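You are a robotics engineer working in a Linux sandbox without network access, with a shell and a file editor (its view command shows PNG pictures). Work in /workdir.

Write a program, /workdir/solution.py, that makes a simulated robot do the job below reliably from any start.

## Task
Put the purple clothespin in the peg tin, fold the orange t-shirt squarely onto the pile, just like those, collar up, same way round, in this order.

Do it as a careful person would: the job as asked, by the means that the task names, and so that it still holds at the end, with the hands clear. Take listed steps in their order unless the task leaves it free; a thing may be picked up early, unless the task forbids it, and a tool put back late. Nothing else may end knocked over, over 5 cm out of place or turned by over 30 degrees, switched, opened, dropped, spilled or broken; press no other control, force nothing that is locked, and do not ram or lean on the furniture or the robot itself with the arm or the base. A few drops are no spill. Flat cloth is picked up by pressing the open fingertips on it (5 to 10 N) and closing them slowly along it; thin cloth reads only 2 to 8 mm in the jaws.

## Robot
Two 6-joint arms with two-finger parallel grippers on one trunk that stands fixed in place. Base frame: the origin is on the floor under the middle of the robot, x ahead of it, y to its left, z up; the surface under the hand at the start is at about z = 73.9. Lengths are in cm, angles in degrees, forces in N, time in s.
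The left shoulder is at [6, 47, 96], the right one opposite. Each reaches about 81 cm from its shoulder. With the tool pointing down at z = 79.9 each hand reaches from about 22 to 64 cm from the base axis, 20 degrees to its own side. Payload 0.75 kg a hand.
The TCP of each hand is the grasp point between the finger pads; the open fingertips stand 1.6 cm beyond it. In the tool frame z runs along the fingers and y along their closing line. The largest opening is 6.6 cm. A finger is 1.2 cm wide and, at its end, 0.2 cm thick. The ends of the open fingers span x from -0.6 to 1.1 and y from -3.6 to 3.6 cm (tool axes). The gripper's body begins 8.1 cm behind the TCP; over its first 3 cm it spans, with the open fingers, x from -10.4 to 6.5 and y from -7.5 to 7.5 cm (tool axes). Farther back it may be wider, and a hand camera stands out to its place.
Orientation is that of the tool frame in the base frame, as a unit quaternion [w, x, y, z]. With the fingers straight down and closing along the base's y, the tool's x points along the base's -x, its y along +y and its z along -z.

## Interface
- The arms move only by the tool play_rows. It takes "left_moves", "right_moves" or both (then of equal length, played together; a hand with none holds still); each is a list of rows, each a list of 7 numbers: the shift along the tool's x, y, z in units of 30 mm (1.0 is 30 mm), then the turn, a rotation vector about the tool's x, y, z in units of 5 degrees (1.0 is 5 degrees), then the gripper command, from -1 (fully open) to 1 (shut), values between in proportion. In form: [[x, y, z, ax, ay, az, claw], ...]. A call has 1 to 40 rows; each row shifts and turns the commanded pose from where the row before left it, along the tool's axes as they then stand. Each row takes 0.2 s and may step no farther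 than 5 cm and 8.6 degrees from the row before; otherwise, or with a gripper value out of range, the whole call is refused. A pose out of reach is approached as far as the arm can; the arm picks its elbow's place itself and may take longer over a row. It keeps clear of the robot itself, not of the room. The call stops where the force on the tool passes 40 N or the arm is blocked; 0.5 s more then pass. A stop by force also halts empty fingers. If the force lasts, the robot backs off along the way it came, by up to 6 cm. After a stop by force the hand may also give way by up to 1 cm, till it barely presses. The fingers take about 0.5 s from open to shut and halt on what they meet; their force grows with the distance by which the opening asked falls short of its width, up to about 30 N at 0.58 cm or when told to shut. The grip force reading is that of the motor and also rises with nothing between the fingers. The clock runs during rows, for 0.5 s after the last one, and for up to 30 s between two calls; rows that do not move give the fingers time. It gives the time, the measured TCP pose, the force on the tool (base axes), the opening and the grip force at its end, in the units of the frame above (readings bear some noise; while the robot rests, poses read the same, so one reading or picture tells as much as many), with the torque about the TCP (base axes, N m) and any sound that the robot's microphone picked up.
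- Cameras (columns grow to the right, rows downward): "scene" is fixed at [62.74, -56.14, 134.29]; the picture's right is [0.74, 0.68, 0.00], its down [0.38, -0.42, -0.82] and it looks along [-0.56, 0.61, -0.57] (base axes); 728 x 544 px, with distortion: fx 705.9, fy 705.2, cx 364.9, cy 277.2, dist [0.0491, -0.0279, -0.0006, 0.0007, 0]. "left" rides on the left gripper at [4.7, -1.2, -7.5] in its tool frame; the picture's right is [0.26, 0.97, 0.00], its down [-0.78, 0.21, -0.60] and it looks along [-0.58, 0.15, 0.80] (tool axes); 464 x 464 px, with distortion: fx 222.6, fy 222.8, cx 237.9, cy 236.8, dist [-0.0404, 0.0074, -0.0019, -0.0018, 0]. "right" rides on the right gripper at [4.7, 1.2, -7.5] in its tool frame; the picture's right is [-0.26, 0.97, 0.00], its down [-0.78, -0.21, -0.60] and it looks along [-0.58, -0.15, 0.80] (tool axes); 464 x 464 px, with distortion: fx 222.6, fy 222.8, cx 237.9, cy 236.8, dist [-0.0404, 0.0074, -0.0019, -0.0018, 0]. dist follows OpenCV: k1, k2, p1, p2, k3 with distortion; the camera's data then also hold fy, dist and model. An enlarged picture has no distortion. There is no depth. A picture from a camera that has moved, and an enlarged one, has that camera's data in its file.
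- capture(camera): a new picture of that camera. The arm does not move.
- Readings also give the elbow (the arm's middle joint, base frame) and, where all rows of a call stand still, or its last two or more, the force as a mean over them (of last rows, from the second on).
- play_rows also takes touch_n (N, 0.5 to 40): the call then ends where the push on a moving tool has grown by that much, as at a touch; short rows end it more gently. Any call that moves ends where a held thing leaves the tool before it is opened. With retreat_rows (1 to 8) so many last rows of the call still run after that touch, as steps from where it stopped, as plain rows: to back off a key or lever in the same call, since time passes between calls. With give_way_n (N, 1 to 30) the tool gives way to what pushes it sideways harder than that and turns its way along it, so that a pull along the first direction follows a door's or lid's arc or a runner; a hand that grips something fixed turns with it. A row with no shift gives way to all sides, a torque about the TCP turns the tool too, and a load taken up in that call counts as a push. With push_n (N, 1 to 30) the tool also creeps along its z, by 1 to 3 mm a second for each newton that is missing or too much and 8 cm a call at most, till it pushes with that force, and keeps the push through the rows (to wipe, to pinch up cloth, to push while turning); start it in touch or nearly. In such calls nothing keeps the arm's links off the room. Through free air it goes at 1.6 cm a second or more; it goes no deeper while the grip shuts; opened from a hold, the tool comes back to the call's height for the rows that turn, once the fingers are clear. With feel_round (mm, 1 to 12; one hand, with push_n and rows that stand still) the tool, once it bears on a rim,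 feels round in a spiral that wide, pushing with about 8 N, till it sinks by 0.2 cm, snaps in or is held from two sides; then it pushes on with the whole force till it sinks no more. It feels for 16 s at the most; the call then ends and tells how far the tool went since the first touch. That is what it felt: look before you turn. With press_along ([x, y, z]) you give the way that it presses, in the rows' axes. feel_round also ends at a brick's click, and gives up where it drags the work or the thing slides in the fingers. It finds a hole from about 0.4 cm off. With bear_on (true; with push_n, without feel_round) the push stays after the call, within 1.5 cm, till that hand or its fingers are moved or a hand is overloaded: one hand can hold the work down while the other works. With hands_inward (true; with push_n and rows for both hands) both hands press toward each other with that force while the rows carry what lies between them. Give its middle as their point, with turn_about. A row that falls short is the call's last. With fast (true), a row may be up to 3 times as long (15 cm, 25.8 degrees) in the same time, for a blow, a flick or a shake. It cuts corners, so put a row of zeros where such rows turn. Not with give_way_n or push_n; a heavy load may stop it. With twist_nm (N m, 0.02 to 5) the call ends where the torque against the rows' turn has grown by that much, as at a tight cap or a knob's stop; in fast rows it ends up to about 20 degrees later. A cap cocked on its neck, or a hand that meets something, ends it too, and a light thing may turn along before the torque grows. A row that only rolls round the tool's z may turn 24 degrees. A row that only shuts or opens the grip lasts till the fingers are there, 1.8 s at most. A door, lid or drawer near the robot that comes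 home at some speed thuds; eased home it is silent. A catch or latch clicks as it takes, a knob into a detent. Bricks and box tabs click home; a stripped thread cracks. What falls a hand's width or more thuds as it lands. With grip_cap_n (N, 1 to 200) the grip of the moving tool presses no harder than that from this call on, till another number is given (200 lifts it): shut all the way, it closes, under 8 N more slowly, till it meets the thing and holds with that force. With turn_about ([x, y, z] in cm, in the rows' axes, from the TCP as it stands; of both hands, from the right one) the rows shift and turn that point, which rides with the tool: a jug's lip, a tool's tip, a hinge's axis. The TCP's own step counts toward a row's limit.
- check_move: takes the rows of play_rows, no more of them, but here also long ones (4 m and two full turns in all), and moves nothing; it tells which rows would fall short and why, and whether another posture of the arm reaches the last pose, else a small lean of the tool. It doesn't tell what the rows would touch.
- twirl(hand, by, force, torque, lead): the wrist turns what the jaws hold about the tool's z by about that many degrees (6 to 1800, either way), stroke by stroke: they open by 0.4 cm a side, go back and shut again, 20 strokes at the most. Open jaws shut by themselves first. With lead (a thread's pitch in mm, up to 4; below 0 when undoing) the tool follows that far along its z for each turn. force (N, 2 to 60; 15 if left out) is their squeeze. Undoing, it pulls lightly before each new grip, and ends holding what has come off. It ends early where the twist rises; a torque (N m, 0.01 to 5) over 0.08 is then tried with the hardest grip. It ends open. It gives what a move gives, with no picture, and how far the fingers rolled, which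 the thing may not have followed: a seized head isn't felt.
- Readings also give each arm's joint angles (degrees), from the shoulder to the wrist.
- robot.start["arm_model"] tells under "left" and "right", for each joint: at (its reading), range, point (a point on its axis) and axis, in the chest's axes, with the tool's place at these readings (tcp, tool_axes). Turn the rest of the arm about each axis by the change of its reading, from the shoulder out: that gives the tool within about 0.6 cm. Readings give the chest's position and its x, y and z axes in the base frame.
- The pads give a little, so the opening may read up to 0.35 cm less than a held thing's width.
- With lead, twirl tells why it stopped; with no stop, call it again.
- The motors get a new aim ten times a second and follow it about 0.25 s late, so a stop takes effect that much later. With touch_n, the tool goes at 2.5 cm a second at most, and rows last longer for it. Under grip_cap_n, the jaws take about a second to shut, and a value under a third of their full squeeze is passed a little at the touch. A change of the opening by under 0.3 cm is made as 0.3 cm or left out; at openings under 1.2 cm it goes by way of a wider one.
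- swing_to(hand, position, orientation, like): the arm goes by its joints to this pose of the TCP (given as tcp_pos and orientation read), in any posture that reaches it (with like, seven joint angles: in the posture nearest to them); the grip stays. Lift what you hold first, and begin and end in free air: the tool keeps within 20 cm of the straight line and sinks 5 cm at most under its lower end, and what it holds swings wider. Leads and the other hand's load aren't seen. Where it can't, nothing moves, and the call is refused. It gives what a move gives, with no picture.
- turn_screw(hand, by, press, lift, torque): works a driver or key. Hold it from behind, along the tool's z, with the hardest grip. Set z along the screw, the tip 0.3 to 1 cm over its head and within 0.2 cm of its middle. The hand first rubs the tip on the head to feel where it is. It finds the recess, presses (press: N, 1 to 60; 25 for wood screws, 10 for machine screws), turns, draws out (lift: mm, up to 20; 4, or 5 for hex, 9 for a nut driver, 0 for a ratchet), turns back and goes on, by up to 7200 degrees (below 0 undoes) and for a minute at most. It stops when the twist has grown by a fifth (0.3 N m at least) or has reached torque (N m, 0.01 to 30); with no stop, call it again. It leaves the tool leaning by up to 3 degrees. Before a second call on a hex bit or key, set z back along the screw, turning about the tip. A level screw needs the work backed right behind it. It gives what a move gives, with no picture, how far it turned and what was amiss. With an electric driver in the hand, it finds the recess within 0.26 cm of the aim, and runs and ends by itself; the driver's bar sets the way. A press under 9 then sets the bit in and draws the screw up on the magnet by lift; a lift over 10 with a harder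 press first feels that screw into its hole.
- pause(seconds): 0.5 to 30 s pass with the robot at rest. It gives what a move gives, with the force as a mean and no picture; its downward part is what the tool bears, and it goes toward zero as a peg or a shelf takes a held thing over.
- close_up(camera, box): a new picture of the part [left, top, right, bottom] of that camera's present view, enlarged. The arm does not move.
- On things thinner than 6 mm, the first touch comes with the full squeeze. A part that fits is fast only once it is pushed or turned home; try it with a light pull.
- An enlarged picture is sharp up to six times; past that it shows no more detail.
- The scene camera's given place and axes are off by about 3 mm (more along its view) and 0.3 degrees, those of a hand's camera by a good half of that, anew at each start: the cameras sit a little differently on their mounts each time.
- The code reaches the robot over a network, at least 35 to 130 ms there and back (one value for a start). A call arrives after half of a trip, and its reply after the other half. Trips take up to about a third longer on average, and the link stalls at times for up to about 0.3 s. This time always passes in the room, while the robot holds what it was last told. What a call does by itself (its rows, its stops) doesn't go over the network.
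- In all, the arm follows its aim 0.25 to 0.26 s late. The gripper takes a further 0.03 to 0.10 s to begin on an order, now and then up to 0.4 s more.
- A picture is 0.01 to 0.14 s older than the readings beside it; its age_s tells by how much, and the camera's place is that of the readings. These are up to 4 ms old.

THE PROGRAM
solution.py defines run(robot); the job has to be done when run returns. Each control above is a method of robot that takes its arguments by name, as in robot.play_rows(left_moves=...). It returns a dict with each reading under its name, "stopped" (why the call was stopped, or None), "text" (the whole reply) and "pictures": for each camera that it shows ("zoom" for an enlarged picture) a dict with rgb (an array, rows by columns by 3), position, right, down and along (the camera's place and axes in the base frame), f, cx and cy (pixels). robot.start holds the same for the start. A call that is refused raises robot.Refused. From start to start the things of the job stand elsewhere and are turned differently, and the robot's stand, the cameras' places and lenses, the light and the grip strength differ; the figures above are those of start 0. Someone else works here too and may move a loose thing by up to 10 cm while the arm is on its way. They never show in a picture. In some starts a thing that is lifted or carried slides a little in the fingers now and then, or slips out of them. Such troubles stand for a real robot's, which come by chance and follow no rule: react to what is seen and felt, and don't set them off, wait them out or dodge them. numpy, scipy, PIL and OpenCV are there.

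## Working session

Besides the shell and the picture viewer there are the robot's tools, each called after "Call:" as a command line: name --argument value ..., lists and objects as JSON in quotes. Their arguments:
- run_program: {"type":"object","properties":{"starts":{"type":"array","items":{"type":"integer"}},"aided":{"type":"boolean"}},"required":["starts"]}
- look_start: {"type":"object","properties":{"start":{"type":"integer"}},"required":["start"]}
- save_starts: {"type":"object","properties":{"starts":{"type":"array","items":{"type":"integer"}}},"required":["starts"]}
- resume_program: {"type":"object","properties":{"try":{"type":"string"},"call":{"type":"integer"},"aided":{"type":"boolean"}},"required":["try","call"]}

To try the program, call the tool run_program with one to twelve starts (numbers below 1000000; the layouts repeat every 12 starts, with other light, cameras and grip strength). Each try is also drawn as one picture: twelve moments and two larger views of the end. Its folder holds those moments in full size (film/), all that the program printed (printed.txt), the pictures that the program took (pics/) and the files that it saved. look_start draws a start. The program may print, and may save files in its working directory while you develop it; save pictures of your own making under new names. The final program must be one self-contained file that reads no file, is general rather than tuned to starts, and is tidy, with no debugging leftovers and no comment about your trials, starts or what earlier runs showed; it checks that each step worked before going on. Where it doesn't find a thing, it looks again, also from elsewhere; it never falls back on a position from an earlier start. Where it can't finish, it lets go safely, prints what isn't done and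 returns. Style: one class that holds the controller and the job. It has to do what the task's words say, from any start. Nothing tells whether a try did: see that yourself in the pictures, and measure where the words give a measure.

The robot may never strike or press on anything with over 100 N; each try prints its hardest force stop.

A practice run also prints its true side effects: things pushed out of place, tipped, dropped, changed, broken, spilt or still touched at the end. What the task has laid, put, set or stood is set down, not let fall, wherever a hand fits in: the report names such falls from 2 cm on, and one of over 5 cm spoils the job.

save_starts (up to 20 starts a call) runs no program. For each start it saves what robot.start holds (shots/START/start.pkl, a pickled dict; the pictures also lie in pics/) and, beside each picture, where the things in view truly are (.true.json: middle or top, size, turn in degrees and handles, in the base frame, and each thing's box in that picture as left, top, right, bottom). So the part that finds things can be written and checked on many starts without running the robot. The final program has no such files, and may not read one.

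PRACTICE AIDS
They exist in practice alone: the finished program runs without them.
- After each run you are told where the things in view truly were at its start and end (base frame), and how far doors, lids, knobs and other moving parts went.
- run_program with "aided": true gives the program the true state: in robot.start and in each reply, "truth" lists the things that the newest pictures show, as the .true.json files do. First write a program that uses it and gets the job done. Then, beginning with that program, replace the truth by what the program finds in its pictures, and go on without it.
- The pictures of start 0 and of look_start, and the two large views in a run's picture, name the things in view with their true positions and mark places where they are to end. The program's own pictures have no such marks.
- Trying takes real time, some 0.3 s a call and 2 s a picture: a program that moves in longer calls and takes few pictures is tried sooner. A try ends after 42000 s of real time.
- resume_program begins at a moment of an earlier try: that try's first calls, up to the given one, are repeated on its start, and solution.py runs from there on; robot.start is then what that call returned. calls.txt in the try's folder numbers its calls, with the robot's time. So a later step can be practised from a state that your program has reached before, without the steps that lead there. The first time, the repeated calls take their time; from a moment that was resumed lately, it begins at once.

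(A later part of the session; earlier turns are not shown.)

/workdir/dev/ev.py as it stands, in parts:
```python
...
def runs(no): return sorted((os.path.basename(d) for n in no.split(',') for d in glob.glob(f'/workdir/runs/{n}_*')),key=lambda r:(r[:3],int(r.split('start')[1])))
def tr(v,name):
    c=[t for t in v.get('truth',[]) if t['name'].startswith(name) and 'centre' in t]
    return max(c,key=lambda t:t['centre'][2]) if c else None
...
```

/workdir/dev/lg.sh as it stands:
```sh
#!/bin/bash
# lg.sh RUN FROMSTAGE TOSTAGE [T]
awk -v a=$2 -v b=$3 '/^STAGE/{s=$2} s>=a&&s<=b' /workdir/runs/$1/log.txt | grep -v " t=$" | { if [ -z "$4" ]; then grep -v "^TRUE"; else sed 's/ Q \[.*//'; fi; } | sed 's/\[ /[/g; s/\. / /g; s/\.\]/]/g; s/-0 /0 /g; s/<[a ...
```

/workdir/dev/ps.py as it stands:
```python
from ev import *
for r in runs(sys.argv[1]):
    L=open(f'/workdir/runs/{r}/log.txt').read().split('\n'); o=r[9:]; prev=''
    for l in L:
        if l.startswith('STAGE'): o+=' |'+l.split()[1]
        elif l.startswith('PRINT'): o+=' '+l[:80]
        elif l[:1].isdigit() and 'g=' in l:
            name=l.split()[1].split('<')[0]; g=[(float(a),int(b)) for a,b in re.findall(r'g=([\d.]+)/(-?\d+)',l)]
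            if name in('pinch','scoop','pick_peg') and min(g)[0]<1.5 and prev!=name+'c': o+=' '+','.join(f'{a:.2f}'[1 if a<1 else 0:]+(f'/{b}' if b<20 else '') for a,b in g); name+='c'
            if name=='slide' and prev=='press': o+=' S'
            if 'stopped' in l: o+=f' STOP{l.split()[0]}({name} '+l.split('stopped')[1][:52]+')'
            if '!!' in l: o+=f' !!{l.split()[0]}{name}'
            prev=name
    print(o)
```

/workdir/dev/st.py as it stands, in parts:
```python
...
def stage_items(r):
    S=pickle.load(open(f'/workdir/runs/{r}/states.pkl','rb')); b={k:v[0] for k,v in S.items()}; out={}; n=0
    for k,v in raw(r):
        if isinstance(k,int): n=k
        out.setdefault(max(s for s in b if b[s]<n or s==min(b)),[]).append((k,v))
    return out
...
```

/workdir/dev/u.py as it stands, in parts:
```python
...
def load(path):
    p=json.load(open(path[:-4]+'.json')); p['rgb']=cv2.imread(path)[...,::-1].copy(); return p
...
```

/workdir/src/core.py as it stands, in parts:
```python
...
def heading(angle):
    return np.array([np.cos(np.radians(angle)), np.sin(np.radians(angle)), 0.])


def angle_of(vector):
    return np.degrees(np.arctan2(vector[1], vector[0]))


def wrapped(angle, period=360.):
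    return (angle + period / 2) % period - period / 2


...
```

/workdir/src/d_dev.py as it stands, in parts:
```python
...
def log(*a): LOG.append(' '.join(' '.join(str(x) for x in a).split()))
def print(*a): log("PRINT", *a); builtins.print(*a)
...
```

```bash
cd /workdir/dev && python3 ev.py 030 && cp ../pics/a.png ../pics/b.png && python3 st.py 030 2,3,4 && python3 ps.py 030
```

```text
start0 mid [-0.1 -0.1  1.3] neck [10.  -0.2] top 3.9 Q [-8.1 -9.5] [10.  -8.5] [ 9.5 10.3] [-10.2   8. ]
start5 mid [-0.5 -0.6  1.3] neck [ 9.1 -2. ] top 4.3 Q [-10.9  -7.4] [  7.7 -10.1] [11.4  8. ] [-8.8  9.6]
start7 mid [0.5 0.1 1.5] neck [10.6  0.5] top 5.5 Q [-7.4 -9.1] [11.  -7.4] [10.  10.7] [-9.7  7.8]
start8 mid [-0.1 -0.2  1.4] neck [10.   0.7] top 4.5 Q [-8.4 -9.7] [ 9.8 -7.1] [ 9.  10.8] [-10.7   6.6]
start9 mid [0.1 0.4 1.3] neck [10.2 -1.4] top 4.6 Q [-9.1 -8.4] [ 9.7 -9.4] [10.1 10.5] [-9.  10.2]
start11 mid [ 0.2 -1.   1.5] neck [10.8 -1.5] top 4.8 Q [-8.8 -8.5] [10.  -9.4] [10.1  8. ] [-9.1  8. ]
0 yaw 3 w [8.  9.8] [9.5 8.7] |2 -42,-0 -42,5 -9,-5 -7,4 size [19.8 19. ] |3 -1,3 -0,-2 -8,6 -6,-3 |6 0,5 -0,-1 -7,7 -6,-2
5 yaw 2 w [7.3 9.2] [9.5 9.4] |2 -42,-0 -42,4 -8,-4 -9,7 size [19.3 18.3] |3 -0,2 -1,-4 -11,0 -7,-6 |6 1,4 0,-4 -11,1 -7,-5
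7 yaw -1 w [9.1 8.3] [9.4 8.9] |2 -43,-4 -43,2 -10,-6 -10,7 size [19.9 18.4] |3 -1,4 -2,-4 -12,2 -7,-5 |6 0,5 -2,-4 -11,3 -6,-5
8 yaw -1 w [8.1 8.3] [8.6 8.9] |2 -42,-1 -42,1 -8,-6 -10,5 size [19.6 17.4] |3 -2,2 -1,-1 -6,5 -8,-6 |6 0,5 -1,-1 -5,5 -7,-5
9 yaw 4 w [9.5 9.8] [10.   9.1] |2 -41,-3 -43,3 -11,-6 -9,4 size [19.8 19.6] |3 -2,5 -1,-3 -9,4 -7,-3 |6 -1,6 -1,-3 -8,4 -6,-3
11 yaw -3 w [8.6 8.8] [9.2 9.3] |2 -42,-2 -42,3 -9,-5 -9,5 size [20.  17.7] |3 -2,2 -2,-3 -12,3 -8,-6 |6 -1,3 -2,-3 -10,4 -7,-5
0 |0 1.22/12 1.19/14 |1 S .22,.18 |2 .18,.22 |3 .25,.18 !!154let_go |4 .36 |5 .76/10 |6
5 |0 1.30/15 1.22/16 |1 S .22,.22 |2 .18,.32 |3 S .22,.25 |4 .29 |5 1.01 |6
7 |0 1.19/13 1.20/13 |1 S .20,.21 |2 .23,.20 |3 .32,.26 !!158let_go |4 .34 |5 .78 |6
8 |0 1.24/16 1.27/14 |1 S .00,.21 .23 |2 .23,.51/6 |3 .26,.29 |4 .38 |5 .92 |6
9 |0 1.19/13 1.23/13 |1 S .22,.20 |2 .18,.20 |3 S .26,.24 !!160let_go |4 .33 |5 .88 |6
11 |0 1.21/12 1.25/12 |1 S .22,.18 |2 .22,.20 |3 S .28,.29 |4 .34 |5 .97 |6
```

View /workdir/pics/b.png

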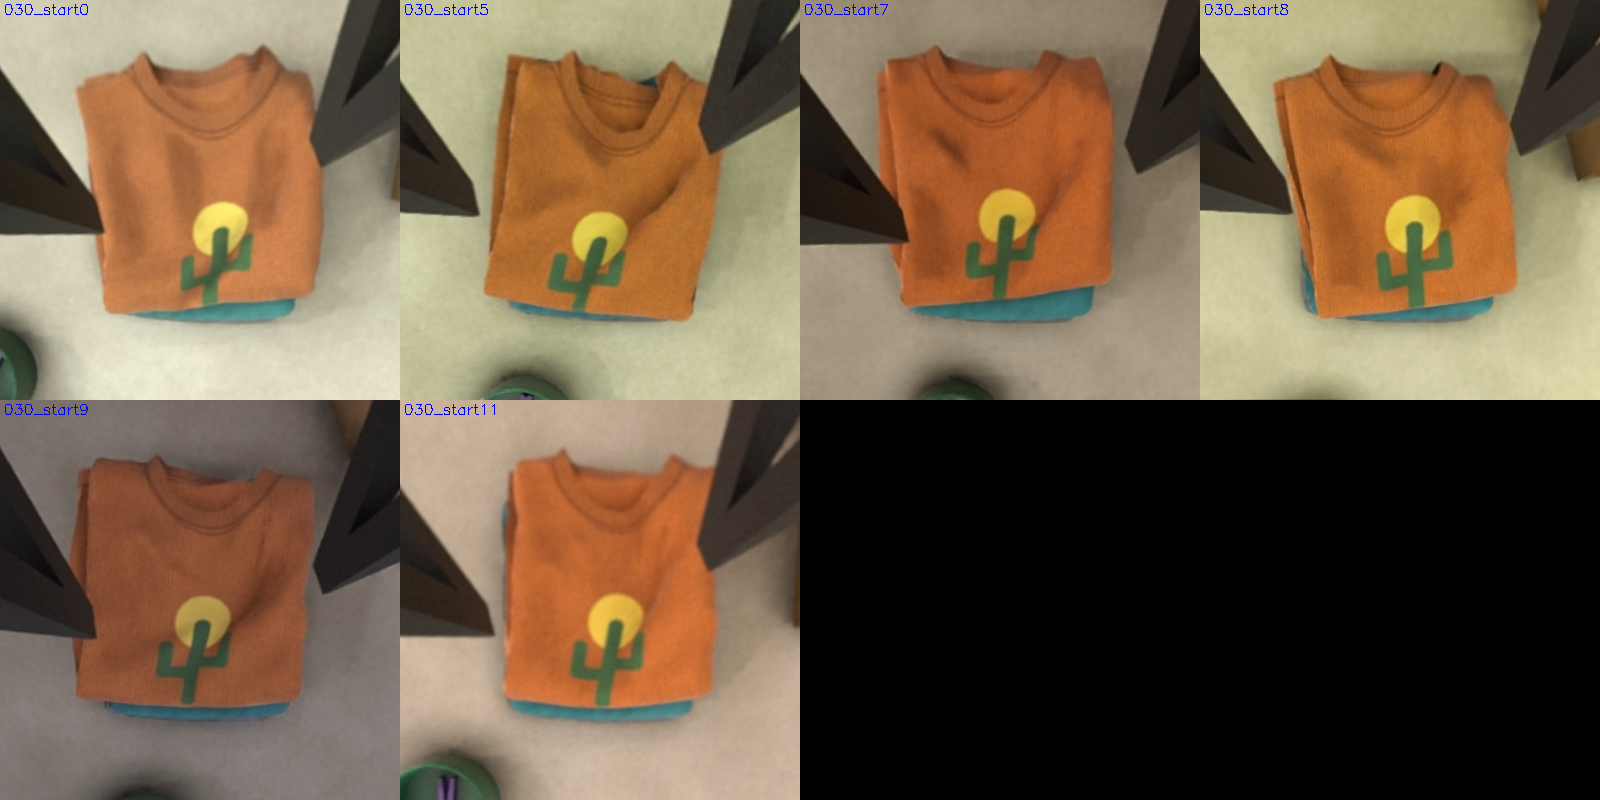

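View /workdir/pics/a.png

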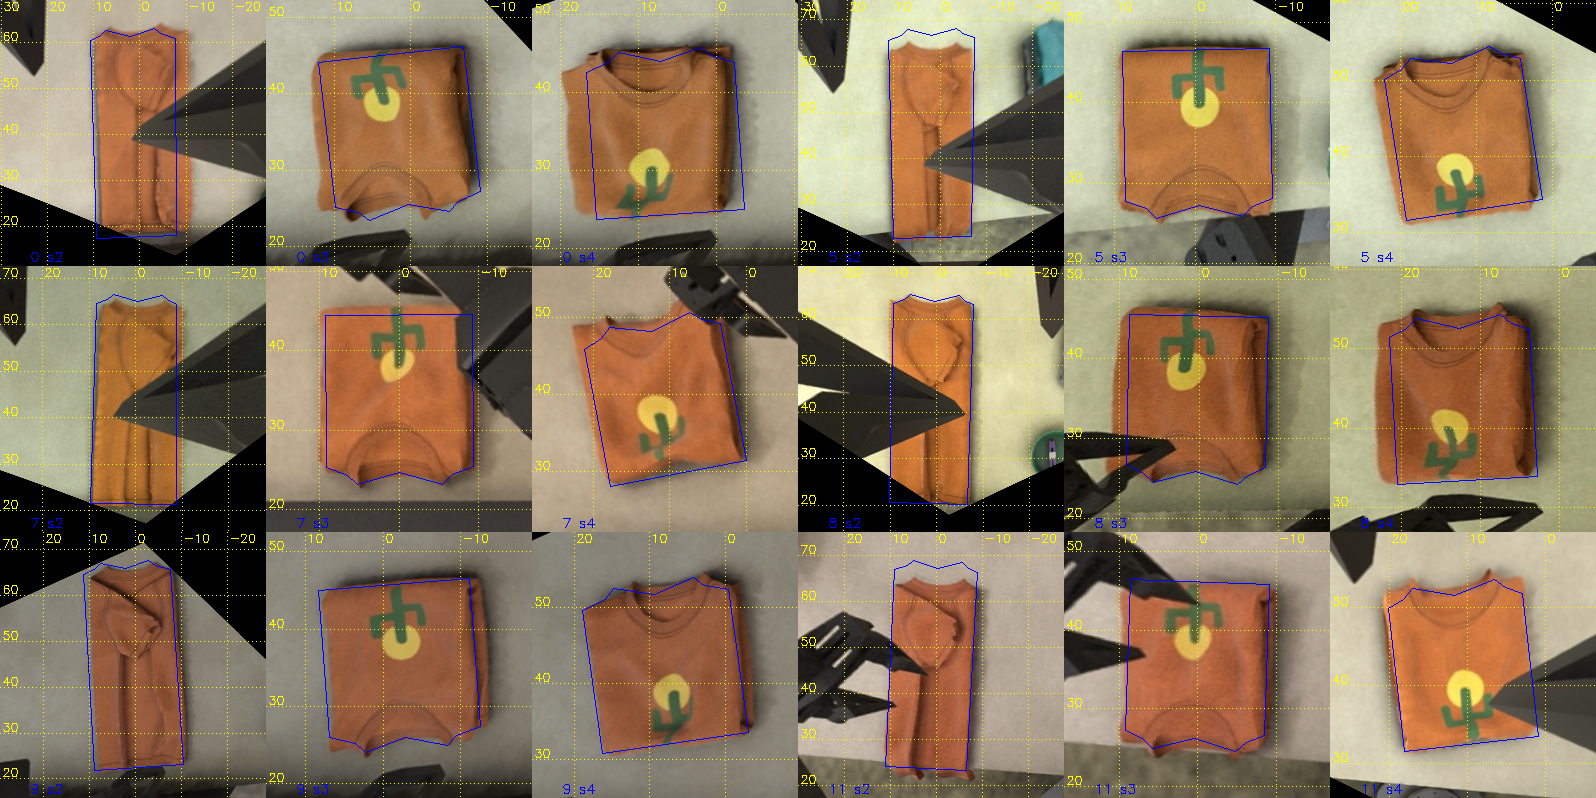

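```bash
cd /workdir && for s in 5 7 11; do dev/lg.sh 030_start$s 3 3 T | grep -v "^TRUE \(pur\|peg\|fol\)\|press\|settle" | tail -n 22 | sed 's/ F=\[[^]]*\]//g; s/orange t-shirt mid [^]]*]//' | cut -c1-200; echo; done
```

```text
TRUE  own [[21.3 -2.1 66.8] [20.6 2.3 68.1] [50.2 -5.1 75.4] [48.9 6.2 75.3]] neck [58.1, -0.6, 74.0] top 76.1
TRUE  own [[21.3 -2.1 66.8] [20.6 2.3 68.1] [50.2 -5.1 75.4] [48.9 6.2 75.3]] neck [58.1, -0.6, 74.0] top 76.0
LM [-0.3 -0.2]
LM [-0.3 -0.3]
155 pinch t=169.5 | l [56.4 7 73.7] d=[0.1 0 0.5] l=33 g=0.22/33 | r [56.6 -7.2 74.1] d=[0.4 0.2 0.5] l=34 g=0.25/33
TRUE  own [[21.1 -2 67.3] [20.3 2.1 68.7] [50.8 -4.8 75.3] [49.9 6.3 75 ]] neck [58.4, -0.5, 74.1] top 75.9
156 pinch t=170.9 | l [55.9 7.3 74.3] d=[-0.5 0.3 -1.8] l=32 g=0.22/33 | r [56.1 -7.5 74.4] d=[-0.6 -0.3 -2.2] l=32 g=0.25/33
TRUE  own [[21.2 -2 67.3] [20.4 2.1 68.7] [50.5 -4.9 75.4] [49.8 6.2 75 ]] neck [57.9, -0.7, 74.3] top 75.9
157 carry t=172.8 | l [64.7 7.2 82.8] d=[-0.9 -0.3 0.8] l=36 g=0.22/33 | r [65.4 -7 83.1] d=[-0.4 0.3 0.7] l=37 g=0.25/33
TRUE  own [[27.4 -3.1 74.7] [27.5 1.7 75.5] [60.8 -4.4 79.2] [60.1 5.8 78.4]] neck [67.2, -0.4, 82.9] top 84.0
158 carry t=176.6 | l [32.1 7.3 79 ] d=[-0.3 0.3 -0.6] l=32 g=0.22/33 | r [32.7 -8 80.1] d=[0.1 -0.2 0.2] l=33 g=0.22/33
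TRUE  own [[27.4 -3.1 74.7] [27.5 2.1 75.5] [41.8 -1.1 75.6] [37.8 4.9 76.3]] neck [31.3, -1.2, 78.9] top 81.0
LM [1 -0.9]
LM [1.2 -1.1]
161 carry t=178.3 | l [26.6 6.6 76.3] d=[0.4 -0.1 0.6] l=36 g=0.18/33 | r [27 -7.9 77.3] d=[0.6 0.3 1.2] l=37 g=0.22/33
TRUE  own [[26.7 -3 74.7] [26.8 2.7 75.2] [37.8 -1.3 75.6] [33.3 4.4 76.3]] neck [26.4, -1.4, 74.7] top 77.9
TRUE  own [[26.4 -3.1 74.7] [26.6 2.7 75.2] [37.5 -1.3 75.6] [32.9 4.4 76.3]] neck [26.0, -1.5, 74.8] top 77.3
163 let_go t=181.4 | l [23.5 8.2 79 ] d=[0.1 0.2 -0.7] l=36 g=1.58/0 | r [23.9 -9.8 79.5] d=[0.5 0 -0.7] l=36 g=1.62/0
TRUE  own [[26.4 -3.1 74.8] [26.6 2.8 75.1] [37.6 -1.3 75.6] [33.1 4.4 76.4]] neck [26.1, -1.4, 74.7] top 77.4
164 rise t=182.2 | l [23.1 8.4 82.2] d=[-0.3 0.4 -0.9] l=35 g=1.58/0 | r [23.6 -10.1 82.2] d=[0.2 -0.3 -0.8] l=36 g=1.62/0
165 survey t=185.3 | l [36.3 19.1 98.2] d=[-0.7 0.1 -0.8] l=1 g=6.59/0 | r [36.9 -19 98.8] d=[-0.1 0 -0.3] l=1 g=6.59/0
FIT shirt [36.9 -0.3 181.2 19.3 18.3] cov 1.00 out 0.00 guess [35.3 -0.6 180.8]

149 pinch t=164.3 | l [63.7 7.6 73.8] d=[-0.1 -1.3 0.6] l=45 g=0.32/31 | r [63.7 -7.2 74 ] d=[0.2 1.1 0.7] l=41 g=0.26/31
TRUE  own [[22.8 -3.3 74.6] [23.2 2.8 74.7] [56.9 -5.9 75 ] [56.4 6.9 74 ]] neck [65.2, -0.1, 73.3] top 75.1
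150 pinch t=165.7 | l [63 7.4 73.9] d=[-0.7 -0.2 -2.3] l=43 g=0.3/31 | r [63.5 -7.1 74.9] d=[-0.1 0 -1.6] l=39 g=0.26/31
TRUE  own [[22.8 -3.3 74.6] [23.2 2.8 74.7] [56.8 -5.9 75.1] [56.4 6.8 74 ]] neck [65.0, 0.0, 73.5] top 75.1
151 carry t=167.5 | l [64.6 6.1 81.2] d=[-1.2 -0.7 -1 ] l=36 g=0.3/31 | r [65 -7.2 81.1] d=[-0.5 0.6 -1.1] l=34 g=0.26/31
TRUE  own [[25.7 -3.1 74.7] [26.3 3 74.7] [58.7 -6.1 78.3] [58.7 6 76.7]] neck [67.0, -0.6, 79.6] top 81.9
152 carry t=171.2 | l [32.5 6.9 80.6] d=[-0.1 -0.6 0.9] l=33 g=0.29/31 | r [32.5 -7 79.6] d=[0.1 0.1 -0.1] l=33 g=0.23/31
TRUE  own [[25.7 -3.4 74.6] [26.4 3.9 75.3] [40.1 -2.4 73.9] [36.7 6 76 ]] neck [30.8, -0.1, 79.6] top 81.9
TRUE  own [[25.7 -3.4 74.6] [26.4 3.9 75.3] [40.1 -2.4 73.9] [36.7 6 76 ]] neck [30.8, -0.1, 79.6] top 81.9
LM [1.2 -0.4]
TRUE  own [[25.7 -3.4 74.6] [26.4 3.9 75.3] [40.1 -2.4 73.9] [36.7 6 76 ]] neck [30.8, -0.1, 79.6] top 81.9
LM [0.2 0.3]
155 carry t=173.2 | l [26.3 6.6 77.2] d=[0.2 -1.1 1.3] l=37 g=0.29/31 | r [26.4 -6.7 77.1] d=[0.6 0.3 1.2] l=36 g=0.23/32
TRUE  own [[25.4 -3.5 74.5] [26.1 4.2 75.1] [36.1 -2.3 74.7] [31.3 5.5 74.7]] neck [24.1, 0.0, 75.0] top 78.3
TRUE  own [[25.1 -3.4 74.5] [25.6 4.8 74.8] [35.6 -2.2 74.7] [30.9 5.7 74.7]] neck [23.8, 0.3, 74.9] top 77.6
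TRUE  own [[25.1 -3.4 74.6] [25.7 5 74.8] [35.6 -2.2 74.7] [31 5.7 74.6]] neck [23.9, 0.5, 75.2] top 77.5
158 let_go t=176.7 | l [23.9 9.5 76.1] d=[0.2 -0.8 -3.7] l=36 g=1.59/0 | r [23.6 -7.8 75.1] d=[0.9 0.6 -4.7] l=36 g=1.63/0 !! rightrm can: row 5 (row 5: the arm would meet the robot's body; short by 1
TRUE  own [[25.1 -3.5 74.1] [25.7 4.5 75 ] [35.8 -2.2 74.7] [31 5.7 74.7]] neck [24.2, 0.2, 73.3] top 76.7
159 rise t=177.6 | l [23.7 9.6 82.5] d=[-0.2 0.2 0 ] l=36 g=1.59/0 | r [23.5 -8.2 82.3] d=[-0.1 -0.3 -0.2] l=36 g=1.63/0
TRUE  own [[25.1 -3.5 74.1] [25.7 4.5 74.9] [35.8 -2.2 74.7] [31 5.7 74.7]] neck [24.2, 0.2, 73.2] top 76.7
160 survey t=180.8 | l [36.4 18.9 97.7] d=[-0.6 -0.1 -0.7] l=1 g=6.6/0 | r [36.3 -19.2 97.7] d=[-0.7 -0.2 -0.8] l=1 g=6.6/0
FIT shirt [34.6 0 180.3 19.9 18.4] cov 1.00 out 0.00 guess [34.9 0.2 179 ]

TRUE  own [[22.3 -0.9 66.2] [22.3 3.7 66.1] [48.5 -4.7 76.3] [49.1 6.3 75.5]] neck [58.0, 0.3, 74.2] top 76.3
TRUE  own [[22.3 -0.9 66.2] [22.3 3.7 66.1] [48.5 -4.7 76.3] [49.1 6.3 75.5]] neck [58.0, 0.3, 74.2] top 76.3
LM [-0.2 0.3]
LM [0.2 0.1]
154 pinch t=175.1 | l [57.2 7.3 74.5] d=[-0.2 -0.5 0.6] l=34 g=0.28/33 | r [56.1 -6.1 74.4] d=[0.1 0.2 0.6] l=33 g=0.29/33
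TRUE  own [[22.4 -0.7 67.3] [21.6 3.9 67.5] [50 -4.4 76.3] [50.5 6.7 75 ]] neck [58.9, 0.5, 74.6] top 76.3
155 pinch t=176.4 | l [56.6 7.3 75.2] d=[-0.5 0 -1.7] l=33 g=0.28/33 | r [55.6 -6.4 74.8] d=[-0.5 -0.4 -2 ] l=31 g=0.29/33
TRUE  own [[22.4 -0.7 67.2] [21.7 3.9 67.4] [49.9 -4.4 76.3] [50.3 6.6 75.2]] neck [58.3, 0.4, 74.8] top 76.3
156 carry t=178.6 | l [65.3 5.9 83.4] d=[-0.7 -0.4 0.6] l=40 g=0.28/33 | r [65.1 -7.5 83.3] d=[-0.2 0 0.7] l=35 g=0.28/33
TRUE  own [[28.1 -1.5 75 ] [28.2 3.1 76 ] [59.3 -5.4 80 ] [60.6 5.1 78.2]] neck [67.6, -0.7, 83.0] top 84.6
157 carry t=182.4 | l [32.7 7.7 80.2] d=[-0.1 -0.1 -0.1] l=34 g=0.25/33 | r [32.4 -6.2 79.8] d=[0.2 -0.3 -0.2] l=32 g=0.28/33
TRUE  own [[28 -1.6 75 ] [28.2 3.4 76.1] [39.8 -3.1 74.8] [37.7 6.3 76.8]] neck [31.3, 0.9, 81.0] top 82.7
LM [2.2 -1.1]
LM [1.8 -1 ]
160 carry t=184.1 | l [27.9 7 77.5] d=[0.4 -0.4 1 ] l=37 g=0.25/34 | r [27.5 -6.5 77.2] d=[0.6 -0.1 1 ] l=36 g=0.26/33
TRUE  own [[27.6 -1.6 75 ] [27.9 3.2 75.9] [37.1 -3 75 ] [33.5 5.7 75.7]] neck [25.8, 0.3, 77.5] top 79.8
TRUE  own [[27.4 -1.5 75 ] [27.8 3.3 75.8] [36.8 -3 75 ] [33.3 5.7 75.7]] neck [25.6, 0.5, 76.9] top 79.0
162 let_go t=187.2 | l [24.9 9 79.7] d=[0.1 -0.1 -0.8] l=37 g=1.55/0 | r [24.2 -7.8 79.5] d=[0.4 -0.2 -0.7] l=35 g=1.56/0
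TRUE  own [[27.4 -1.6 75 ] [27.7 3.2 75.7] [36.9 -3 75 ] [33.4 5.8 75.8]] neck [25.4, 0.5, 74.2] top 77.4
163 rise t=187.9 | l [24.6 9.1 82.5] d=[-0.2 0.1 -0.8] l=37 g=1.55/0 | r [24 -8.1 82.3] d=[0.1 -0.5 -1 ] l=35 g=1.56/0
164 survey t=191.1 | l [36.4 19.1 98.3] d=[-0.6 0.1 -1 ] l=1 g=6.56/0 | r [36.6 -19.1 98.7] d=[-0.4 -0.1 -0.6] l=2 g=6.56/0
FIT shirt [36.2 0.1 178 20 17.7] cov 1.00 out 0.00 guess [36.2 0 177.4]
```

```bash
cd /workdir && for s in 0 5 7 8 9 11; do grep -h "STAGE\|TRUE orange" runs/030_start$s/log.txt | sed 's/.*neck/neck/; s/ Q.*//' | awk '/STAGE [456]/{print prev} {if($1!="STAGE")prev=$0}' | tr '\n' ' '; echo; done; dev/lg.sh 030_start7 4 6 T | grep -v "^TRUE \(pur\|peg\|fol\)" | sed 's/orange t-shirt mid [^]]*]//' | cut -c1-200; cat dev/top.py; python3 - <<'E'
import pickle
R=[v for k,v in pickle.load(open('/workdir/runs/030_start7/raw.pkl','rb')) if isinstance(k,int)]
for t in R[-1]['truth']: print(t)
E
```

```text
neck [25.1, 1.8, 74.8] top 77.4 neck [44.8, 7.9, 74.7] top 77.7 neck [57.7, -37.2, 78.7] top 81.9 
neck [26.1, -1.4, 74.7] top 77.4 neck [52.0, 13.6, 74.8] top 77.7 neck [65.8, -29.4, 79.4] top 82.3 
neck [24.2, 0.2, 73.2] top 76.7 neck [49.7, 13.4, 73.2] top 77.0 neck [59.3, -42.6, 77.8] top 82.7 
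neck [25.0, 1.3, 74.2] top 77.3 neck [53.6, 13.5, 74.3] top 77.3 neck [65.1, -37.4, 78.5] top 82.3 
neck [25.0, -2.1, 74.3] top 77.3 neck [52.7, 8.6, 74.4] top 77.4 neck [63.8, -47.2, 78.4] top 82.8 
neck [25.4, 0.5, 74.2] top 77.4 neck [52.6, 12.3, 74.2] top 77.8 neck [65.2, -56.0, 78.4] top 82.9 
STAGE 4 turn_packet call 163 table 73.45 squint [1.4 -0.4 4.8] [-5 -1.4 2.1] w=1100
164 look_down t=183.5 | r [44.3 -42.2 97.9] d=[-0.7 0.2 0.4] l=12 F=[-4 0 -2] g=6.6/0
166 look_down t=185.0 | r [45 -42.3 87.2] d=[-0.4 0.5 0.8] l=12 F=[1 0 0] g=6.6/0
FIT pile [48 -42.6 -1.4 21 18.3] cov 0.98 out 0.00 guess [48.4 -42.8 0 ]
168 pinch t=187.5 | l [43.3 0.3 77.2] d=[-0.3 0.3 0.7] l=8 F=[-4 4 0] g=6.0/0
LM [0.8 1.7]
170 pinch t=188.8 | l [43.9 0.1 75.1] d=[-0.6 0 0.1] l=9 F=[-4 4 2] g=4.6/0
TRUE  own [[25.1 -3.5 74.1] [25.7 4.5 75 ] [35.8 -2.2 74.7] [31 5.7 74.7]] neck [24.2, 0.2, 73.2] top 76.7
171 settle t=189.6 | l [44.4 -0.1 75.1] d=[-0.6 -0.1 0.1] l=9 F=[-3 4 1] g=4.6/0
TRUE  own [[25.1 -3.5 74.1] [25.7 4.5 75 ] [35.8 -2.2 74.7] [31 5.7 74.7]] neck [24.2, 0.2, 73.2] top 76.7
172 press t=191.2 | l [44.4 -0.1 73.8] d=[-0.5 -0.1 -1.2] l=9 F=[-2 3 0] g=4.6/0
TRUE  own [[25.1 -3.5 74.1] [25.8 4.5 75 ] [35.8 -2.2 74.7] [31 5.7 74.7]] neck [24.2, 0.3, 73.3] top 76.6
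173 press t=192.3 | l [44.5 -0.2 73.5] d=[-0.4 -0.3 0.3] l=9 F=[-5 5 7] g=4.62/1
TRUE  own [[25.1 -3.5 74.2] [25.9 4.5 75.1] [35.9 -2.2 74.7] [31.2 5.7 74.6]] neck [24.3, 0.3, 73.3] top 76.6
TRUE  own [[25.1 -3.5 74.2] [25.9 4.5 75.1] [35.9 -2.2 74.7] [31.2 5.7 74.6]] neck [24.3, 0.3, 73.3] top 76.6
LM [0 1.5]
175 pinch t=193.6 | l [44.7 -0.5 73.6] d=[-0.3 -0.5 0.7] l=9 F=[-1 2 6] g=0.34/31
TRUE  own [[27 -3.3 74.2] [27.9 4.6 75.1] [37.8 -2.2 74.6] [33.2 5.7 74.6]] neck [26.2, 0.4, 73.3] top 76.6
176 pinch t=195.0 | l [44.2 0.2 73.9] d=[-0.5 0.7 -2 ] l=8 F=[1 0 -2] g=0.34/32
TRUE  own [[27 -3.4 74.1] [27.6 4.6 75 ] [37.6 -1.9 74.6] [32.7 5.8 74.6]] neck [26.0, 0.3, 73.2] top 76.7
177 tow_round t=203.5 | l [34.5 19.5 77.1] d=[2.1 10.8 0.6] l=0 F=[0 -1 -2] g=0.34/31
TRUE  own [[51.8 15.6 74.2] [47.3 8.7 74.9] [41.4 19.1 74.6] [42.1 10.1 74.5]] neck [50.7, 11.7, 73.2] top 79.2
178 tow_round t=205.9 | l [32.4 9.1 77.2] d=[-0.1 0.4 0.7] l=0 F=[0 2 1] g=0.34/30
TRUE  own [[48.1 17.2 74.2] [48.9 8.9 74.9] [37.8 13.1 74.6] [44.2 6.7 74.5]] neck [49.7, 13.4, 73.2] top 79.3
179 let_go t=208.3 | l [30.1 8.7 80.3] d=[-0.1 0.6 -0.7] l=1 F=[1 1 -1] g=2.04/0
TRUE  own [[48.1 17.2 74.2] [48.9 8.9 74.9] [37.7 13.1 74.5] [44.2 6.7 74.5]] neck [49.7, 13.4, 73.2] top 77.0
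180 rise t=209.0 | l [30.1 8.8 81.7] d=[-0.1 0.7 -0.7] l=1 F=[0 0 -2] g=2.04/0
181 survey t=213.4 | l [36.6 19 98 ] d=[-0.4 0 -0.5] l=1 F=[0 1 -1] g=6.53/0 | r [36.5 -19.3 98 ] d=[-0.5 -0.3 -0.5] l=0 F=[-2 -2 -1] g=6.6/0
FIT shirt [38.9 10.6 10.6 18.8 18 ] cov 1.00 out 0.00 guess [41 11.4 15 ]
STAGE 5 stack_packet call 184 table 73.45 squint [1.4 -0.4 4.8] [-5 -1.4 2.1] w=1406
185 park t=215.5 | l [36.2 37.9 99.8] d=[0.2 -0.1 0.4] l=1 F=[2 -1 1] g=6.53/0
186 scoop t=218.1 | r [40.6 1.9 77.1] d=[-0.5 -0.3 -0.1] l=40 F=[-2 -2 1] g=6.0/0
187 settle t=218.8 | r [41 2.3 77 ] d=[-0.5 -0.2 -0.1] l=40 F=[-2 -3 0] g=6.0/0
188 press t=220.4 | r [41 2.3 75.8] d=[-0.5 -0.1 -1.3] l=40 F=[-3 -3 4] g=6.0/0
189 press t=221.6 | r [41 2.4 75.9] d=[-0.5 -0.1 0.4] l=40 F=[-2 -4 5] g=5.98/0
190 scoop t=223.5 | r [41 7 75.9] d=[0.5 -0.6 0.4] l=40 F=[-3 -6 4] g=6.01/0
TRUE  own [[48.1 17.3 74.2] [48.8 9.2 74.9] [37.7 13.4 74.6] [44.1 7 74.5]] neck [49.7, 13.6, 73.2] top 76.7
191 scoop t=225.1 | r [39.9 6.9 74.8] d=[-0.9 1.1 0.9] l=41 F=[1 3 7] g=0.78/28
TRUE  own [[47.9 16.9 74.1] [48 8.4 74.9] [37.4 13.2 74.3] [43.2 6.7 75.2]] neck [49.3, 12.9, 73.3] top 77.9
192 tow t=233.7 | r [49.5 -41.1 84.4] d=[0.5 6.2 5.4] l=4 F=[3 1 0] g=0.7/26
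TRUE  own [[59.6 -34.6 77.8] [56.6 -42.9 81.1] [48.8 -36.5 79 ] [53.4 -40.8 85.9]] neck [58.9, -39.0, 79.0] top 89.1
193 tow t=235.2 | r [49.2 -46.5 79.4] d=[0.1 0.8 0.3] l=4 F=[1 0 2] g=0.72/27
TRUE  own [[59.1 -37.7 78.5] [57.2 -46.7 77.7] [48.3 -40.2 77.9] [52.9 -46.6 81.1]] neck [59.3, -42.3, 77.9] top 84.2
194 settle t=236.0 | r [49.1 -47 79.1] d=[0.2 1.1 0.4] l=4 F=[0 2 2] g=0.72/28
TRUE  own [[59.1 -38.1 78.5] [57.1 -47.1 77.7] [48.3 -40.6 77.9] [52.8 -47.1 80.9]] neck [59.4, -42.7, 78.0] top 83.9
195 tow_onto_pile t=238.4 | r [48 -49.3 84.5] d=[-0.8 0.7 -1.3] l=5 F=[0 0 -2] g=4.98/0
TRUE  own [[59.2 -38 78.4] [57.3 -46.9 77.5] [48.3 -40.4 77.9] [53 -48 80.5]] neck [59.3, -42.6, 77.8] top 82.7
STAGE 6 check_pile call 195 table 73.45 squint [1.4 -0.4 4.8] [-5 -1.4 2.1] w=1632
196 rise t=239.1 | r [48 -49.4 86.8] d=[-0.8 0.6 -0.7] l=5 F=[0 0 -1] g=4.98/0
197 look_down t=240.7 | r [44.6 -42.6 97.3] d=[-0.4 -0.1 -0.2] l=14 F=[0 0 -2] g=6.58/0
FIT shirt [49.2 -42.6 2.1 18.8 18.7] cov 0.95 out 0.00 guess [48 -42.6 -1.4]
import sys; sys.path.insert(0,'/workdir/dev')
from u import *
import glob,os
def logs(run): return pickle.load(open(f'/workdir/runs/{run}/log.pkl','rb'))
def tops(run,which=None,s=6,box=(15,78,-32,32)):
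    L=logs(run); out=[]; st=int(run.split('start')[1])
    z=[t for t in truth(st%12) if 'orange' in t['name']][0]['own_corners'][0][2]+.4
    S=[(i+1,r['pictures']['scene']) for i,(tag,r,c) in enumerate(L) if tag=='snap scene']
    for k,(i,p) in enumerate(S):
        if which is None or k in which:
            im=grid(ortho(p,z,*box,s=s),box[1],box[3],s); cv2.putText(im,f'{run} {i}',(100,im.shape[0]-5),0,.5,(0,255,255)); out.append(im)
    return out
def sheet(ims,n=4,name='a'):
    H=max(i.shape[0] for i in ims);W=max(i.shape[1] for i in ims)
    ims=[np.pad(i if i.ndim==3 else np.dstack([i]*3),((0,H-i.shape[0]),(0,W-i.shape[1]),(0,0))) for i in ims]
    ims+= [np.zeros_like(ims[0])]*(-len(ims)%n)
    save(name,np.vstack([np.hstack(ims[i:i+n]) for i in range(0,len(ims),n)]))
if __name__=='__main__':
    w=eval(sys.argv[1]); sheet(sum([tops(r,w) for r in sys.argv[2:]],[]))
{'name': 'purple clothespin', 'centre': [25.5, -37.1, 73.9], 'size': [7.2, 0.8, 1.0], 'yaw': -176.0, 'tilt': 0, 'foot_top_z': [73.4, 74.4]}
{'name': 'peg tin', 'top': [26.0, -37.4, 73.5], 'size': [6.8, 6.8], 'yaw': 167.0}
{'name': 'orange t-shirt', 'centre': [49.2, -42.4, 78.7], 'corners': [[40.8, -51.2, 79.1], [59.3, -50.5, 78.6], [59.2, -32.3, 77.4], [39.4, -34.2, 78.7]], 'top_z': 82.7, 'own_corners': [[59.2, -38.0, 78.4], [57.3, -46.9, 77.5], [48.3, -40.4, 77.9], [53.0, -48.0, 80.5]], 'lies_open': 0.25, 'neck': [59.3, -42.6, 77.8]}
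{'name': 'folded child t-shirt', 'centre': [48.7, -42.5, 76.2], 'size': [18.9, 22.9, 2.1], 'yaw': -93.0, 'tilt': 0, 'foot_top_z': [75.1, 77.2]}
{'name': 'folded child t-shirt', 'centre': [48.5, -42.4, 74.0], 'size': [18.9, 22.9, 2.1], 'yaw': -95.0, 'tilt': 0, 'foot_top_z': [72.8, 75.3]}
{'name': 'peg tin', 'centre': [26.0, -37.4, 75.1], 'size': [10.4, 10.1, 4.0], 'yaw': -103.0, 'tilt': 0, 'foot_top_z': [73.0, 77.1]}
{'name': 'clothespin jaw', 'centre': [25.4, -36.3, 73.9], 'moves': 'turns', 'axis': [0.0, 0.0, -1.0], 'pivot': [25.5, -36.7, 73.4], 'now': -0.0, 'shut_open': [0.0, 14.0]}
{'name': 'rag carton', 'centre': [63.3, -71.3, 79.0], 'size': [18.0, 22.0, 12.0], 'yaw': -85.0, 'tilt': 0, 'foot_top_z': [73.0, 85.0]}
{'name': 'mending carton', 'centre': [63.0, 56.7, 79.0], 'size': [18.0, 22.0, 12.0], 'yaw': -95.0, 'tilt': 0, 'foot_top_z': [73.0, 85.0]}
```

View /workdir/runs/030_start7/film.png

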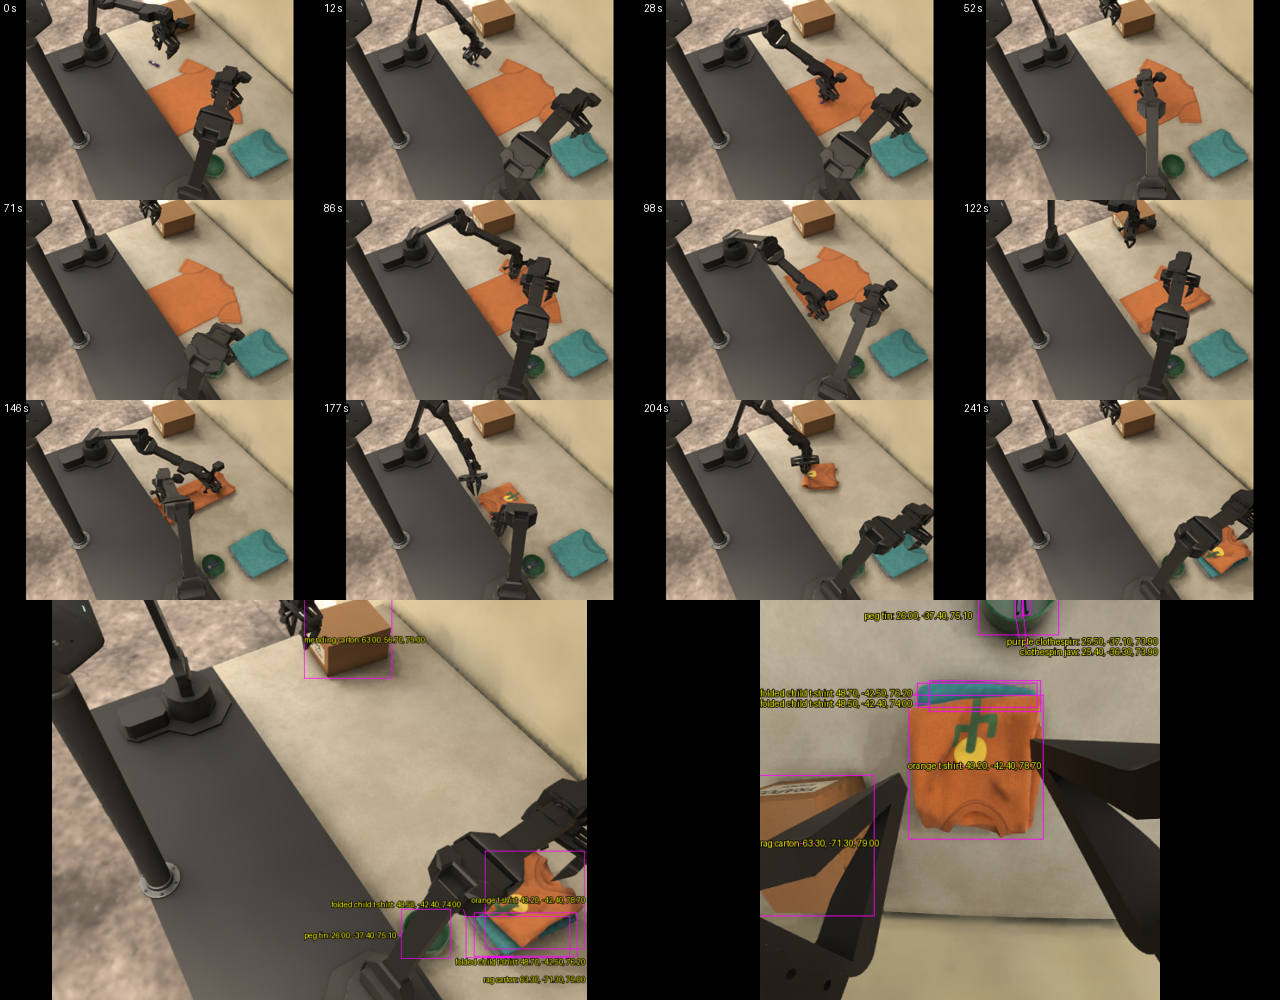

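```bash
cd /workdir/dev && cat > yw.py <<'E'
from st import *
def qyaw(t,near):
    Q=np.array(t['corners'])[:,:2]; e=np.roll(Q,-1,0)-Q
    return near+np.mean(core.wrapped(core.angle_of(e.T)-near,90))
for r in runs(sys.argv[1]):
    I=stage_items(r); W=raw(r); F=[f for k,f in W if k=='fit']
    if 6 not in I: continue
    pile=[f for f in F if f['thing']=='pile'][-1]['res'][0]; p0=[v for k,v in I[4] if k=='fit'][-1]['res'][0]; p1=F[-1]['res'][0]
    R=[v for k,v in W if isinstance(k,int)]; tp=[tr(v,'folded') for v in R if tr(v,'folded')][-1]
    t0=[tr(v,'orange') for k,v in I[4] if isinstance(k,int) and tr(v,'orange')][-1]; t1=[tr(v,'orange') for v in R if tr(v,'orange')][-1]
    b=core.angle_of(pile[:2]-p0[:2])+90; ty=tp['yaw']+90
    d=np.r_[p1[:2]-pile[:2],0]; e=np.r_[pile[:2]-tp['centre'][:2],0]
    ax=lambda t: core.angle_of(np.array(t['neck'])-t['centre'])
    print(f"{r:12} start {p0[2]:5.1f} (Q {qyaw(t0,p0[2]):5.1f} ax {ax(t0):5.1f}) bear {b:5.1f} dist {np.linalg.norm(pile[:2]-p0[:2]):.0f} pile {pile[2]:5.1f} ({ty:3.0f}) err fit {p1[2]-pile[2]:5.1f} Q {qyaw(t1,ty)-ty:5.1f} ax {ax(t1)-ty:5.1f} off {d@core.heading(ty):4.1f} {d@core.heading(ty+90):4.1f} size {p0[3:]} {p1[3:]} pileerr {e@core.heading(ty):4.1f} {e@core.heading(ty+90):4.1f}")
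E
python3 yw.py 026,030
```

```text
026_start0   start   6.1 (Q   6.1 ax   8.6) bear  16.0 dist 45 pile  19.9 ( 13) err fit  -6.6 Q  -2.9 ax  -5.7 off  0.7  0.2 size [19.5 22.1] [19.2 20.7] pileerr  0.4  0.3
026_start1   start  16.8 (Q  15.5 ax  16.5) bear   5.5 dist 60 pile -20.7 (-21) err fit  -5.5 Q  -1.5 ax  -8.0 off -0.9  1.3 size [20.7 17.1] [19.6 17.4] pileerr -0.7  0.2
026_start2   start  13.6 (Q  13.8 ax  11.7) bear  11.3 dist 65 pile -31.6 (-28) err fit   3.3 Q   2.5 ax  -4.7 off -1.5  1.2 size [20.8 18.3] [18.9 18. ] pileerr -0.8  0.8
026_start3   start  11.1 (Q  10.4 ax  14.0) bear  16.5 dist 48 pile  17.4 ( 16) err fit  -4.9 Q  -3.5 ax  -7.0 off -0.3  1.0 size [20.8 18.6] [19.9 18.8] pileerr -0.7 -0.6
026_start4   start  10.8 (Q  10.6 ax  13.2) bear  13.7 dist 48 pile  17.6 ( 16) err fit  -2.5 Q  -0.8 ax  -1.8 off  0.3  2.2 size [19.8 17.1] [19.3 19.9] pileerr -0.5 -0.1
026_start5   start  15.4 (Q  15.7 ax  14.3) bear  18.9 dist 43 pile   5.3 (  6) err fit  -2.3 Q  -3.4 ax  -5.4 off -1.4  1.9 size [19.4 18. ] [18.8 18.5] pileerr -0.2  0.5
026_start6   start   8.1 (Q   7.3 ax  10.3) bear  19.3 dist 50 pile  25.6 ( 24) err fit   4.4 Q   5.9 ax   5.3 off -0.2  1.2 size [20.4 17.1] [19.  17.6] pileerr -0.8 -0.4
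026_start7   start   3.8 (Q   7.4 ax   3.7) bear   8.8 dist 49 pile  -1.4 ( -3) err fit   3.0 Q   5.9 ax   3.5 off  0.8  0.5 size [19.4 18.4] [19.5 19.2] pileerr -0.7  0.0
026_start8   start   5.6 (Q   3.1 ax  -0.9) bear  12.6 dist 49 pile  -6.5 ( -8) err fit  -2.0 Q  -4.9 ax  -9.4 off -0.2  1.5 size [20.6 18.9] [19.2 18.4] pileerr -0.5  0.2
026_start9   start   5.1 (Q   5.7 ax  -2.6) bear  12.5 dist 53 pile  -9.2 (-10) err fit  -3.4 Q  -8.9 ax  -5.3 off -0.2  1.7 size [19.4 18.2] [18.7 18.5] pileerr -0.5  0.2
026_start10  start   3.8 (Q   3.0 ax  -1.4) bear  15.4 dist 52 pile  11.0 ( 10) err fit  -0.5 Q   1.8 ax -10.0 off  0.1  0.6 size [21.1 18.8] [19.5 18.4] pileerr -0.4 -0.5
026_start11  start   7.4 (Q   7.1 ax  10.8) bear   9.5 dist 65 pile   3.7 (  3) err fit  -2.7 Q  -2.8 ax  -0.4 off -0.0  1.1 size [19.5 18.8] [19.6 19.3] pileerr -0.8 -0.2
030_start0   start   3.8 (Q   1.7 ax   0.0) bear  16.0 dist 49 pile  25.3 ( 18) err fit   4.9 Q   4.4 ax  -0.8 off  0.7 -0.5 size [19.6 19. ] [19.1 18.6] pileerr -0.6 -0.7
030_start5   start   8.8 (Q   6.5 ax  11.6) bear  19.1 dist 42 pile   5.3 (  4) err fit  -7.3 Q  -7.8 ax  -8.7 off  0.3 -0.3 size [19.5 18.1] [19.4 18.1] pileerr -0.2 -0.1
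030_start7   start  10.6 (Q  12.9 ax  11.8) bear   9.7 dist 54 pile  -1.4 ( -3) err fit   3.5 Q   6.2 ax   1.9 off  1.1  0.1 size [18.8 18. ] [18.8 18.7] pileerr -0.7 -0.2
030_start8   start   3.2 (Q   2.7 ax   3.3) bear  13.5 dist 50 pile  -6.3 ( -8) err fit   7.3 Q   7.6 ax   5.2 off  0.5 -0.3 size [19.3 17.6] [19.3 17.7] pileerr -0.5  0.2
030_start9   start   7.8 (Q   8.5 ax   2.6) bear  12.8 dist 53 pile  -9.4 (-10) err fit  -2.5 Q  -0.9 ax -10.0 off  0.7  0.7 size [19.7 19.5] [19.  19.2] pileerr -0.4  0.3
030_start11  start   6.5 (Q   8.4 ax   6.8) bear  10.0 dist 67 pile   4.0 (  3) err fit  -1.0 Q  -0.6 ax  -2.5 off  0.8 -0.9 size [19.1 17.3] [18.9 17.2] pileerr -0.7 -0.1
```

```bash
cd /workdir/dev && cat > yw2.py <<'E'
from st import *
from scipy.spatial.transform import Rotation
def qyaw(t,near):
    Q=np.array(t['corners'])[:,:2]; e=np.roll(Q,-1,0)-Q
    return near+np.mean(core.wrapped(core.angle_of(e.T)-near,90))
def tip(v,h='right'):
    w,x,y,z=v[h+'_orientation']; R=Rotation.from_quat([x,y,z,w]); return np.array(v[h+'_tcp_pos'])+1.6*R.apply([0,0,1]),core.angle_of(R.apply([-1,0,0]))
D=[]
for r in runs(sys.argv[1]):
    I=stage_items(r); W=raw(r); F=[f for k,f in W if k=='fit']
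    if 6 not in I or r=='026_start0': continue
    L={int(l.split()[0]):l.split()[1] for l in open(f'/workdir/runs/{r}/log.txt') if l[0].isdigit()}
    pile=[f for f in F if f['thing']=='pile'][-1]['res'][0]; p0=[v for k,v in I[4] if k=='fit'][-1]['res'][0]; p1=F[-1]['res'][0]
    R={k:v for k,v in W if isinstance(k,int)}; tp=[tr(v,'folded') for v in R.values() if tr(v,'folded')][-1]
    t0=[tr(v,'orange') for k,v in I[4] if isinstance(k,int) and tr(v,'orange')][-1]; t1=[tr(v,'orange') for v in R.values() if tr(v,'orange')][-1]
    ty=tp['yaw']+90; y0=qyaw(t0,p0[2])
    k=[k for k in L if L[k].startswith('scoop')][-2]; g,gy=tip(R[k]); gu=(g-t0['centre'])@core.heading(y0)
    g2,_=tip(R[k+1]); t2=tr(R[k+1],'orange') or t0; gu2=(g2-t2['centre'])@core.heading(y0); gv2=(g2-t2['centre'])@core.heading(y0+90)
    k=[k for k in L if L[k].startswith('tow_onto')][-1]-1; e,ey=tip(R[k]); 
    print(f"{r:12} grip u {gu:4.1f} {gu2:4.1f} v {gv2:4.1f} yaw {gy-y0:5.1f} | end u {(e-t1['centre'])@core.heading(ty):4.1f} v {(e-t1['centre'])@core.heading(ty+90):4.1f} yaw {ey-ty:5.1f} | turn {ty-y0:5.1f} err fit {p1[2]-pile[2]:5.1f} Q {qyaw(t1,ty)-ty:5.1f}")
    D.append([gu,gu2,gy-y0,ey-ty,ty-y0,p1[2]-pile[2],qyaw(t1,ty)-ty])
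np.set_printoptions(precision=2);print(np.corrcoef(np.array(D).T)[-2:])
E
python3 yw2.py 026,030
```

```text
026_start1   grip u  0.8  0.4 v -4.0 yaw   0.3 | end u  0.2 v -4.6 yaw   0.7 | turn -36.5 err fit  -5.5 Q  -1.5
026_start2   grip u  0.2 -0.2 v -4.8 yaw  -0.7 | end u  0.1 v -5.2 yaw  -3.0 | turn -41.8 err fit   3.3 Q   2.5
026_start3   grip u  0.8  0.2 v -4.6 yaw  -0.1 | end u -0.0 v -4.8 yaw   1.6 | turn   5.6 err fit  -4.9 Q  -3.5
026_start4   grip u  0.5 -0.2 v -4.1 yaw  -1.3 | end u  0.3 v -4.8 yaw   1.6 | turn   5.4 err fit  -2.5 Q  -0.8
026_start5   grip u  1.8  1.0 v -4.4 yaw  -0.9 | end u  1.7 v -5.8 yaw  -0.2 | turn  -9.7 err fit  -2.3 Q  -3.4
026_start6   grip u  0.3 -0.1 v -4.0 yaw   0.3 | end u -0.2 v -4.6 yaw   1.9 | turn  16.7 err fit   4.4 Q   5.9
026_start7   grip u  0.3 -0.4 v -4.5 yaw  -4.8 | end u -0.4 v -4.7 yaw   1.7 | turn -10.4 err fit   3.0 Q   5.9
026_start8   grip u  0.6  0.3 v -5.6 yaw   1.3 | end u  0.2 v -5.5 yaw   1.1 | turn -11.1 err fit  -2.0 Q  -4.9
026_start9   grip u  0.8  0.3 v -4.3 yaw  -1.4 | end u  0.7 v -5.9 yaw   1.3 | turn -15.7 err fit  -3.4 Q  -8.9
026_start10  grip u  0.5  0.2 v -4.2 yaw  -0.1 | end u -0.7 v -4.7 yaw   1.6 | turn   7.0 err fit  -0.5 Q   1.8
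026_start11  grip u  1.3  0.7 v -5.3 yaw  -0.1 | end u  0.7 v -5.3 yaw   1.5 | turn  -4.1 err fit  -2.7 Q  -2.8
030_start0   grip u  0.4 -0.2 v -5.8 yaw   1.7 | end u  1.1 v -6.0 yaw   8.0 | turn  16.3 err fit   4.9 Q   4.4
030_start5   grip u  2.4  1.6 v -4.0 yaw   1.3 | end u  1.4 v -3.8 yaw   2.8 | turn  -2.5 err fit  -7.3 Q  -7.8
030_start7   grip u  0.8  0.1 v -4.6 yaw  -2.5 | end u  0.2 v -4.6 yaw   2.6 | turn -15.9 err fit   3.5 Q   6.2
030_start8   grip u  0.8  0.5 v -4.7 yaw  -0.0 | end u  0.5 v -4.0 yaw   2.7 | turn -10.7 err fit   7.3 Q   7.6
030_start9   grip u  1.1  0.5 v -5.1 yaw  -1.3 | end u  0.5 v -5.6 yaw   1.3 | turn -18.5 err fit  -2.5 Q  -0.9
030_start11  grip u  1.6  0.8 v -4.1 yaw  -2.5 | end u  0.6 v -3.3 yaw   1.5 | turn  -5.4 err fit  -1.0 Q  -0.6
[[-0.58 -0.57 -0.18  0.24  0.12  1.    0.89]
 [-0.57 -0.58 -0.27  0.23  0.11  0.89  1.  ]]
```

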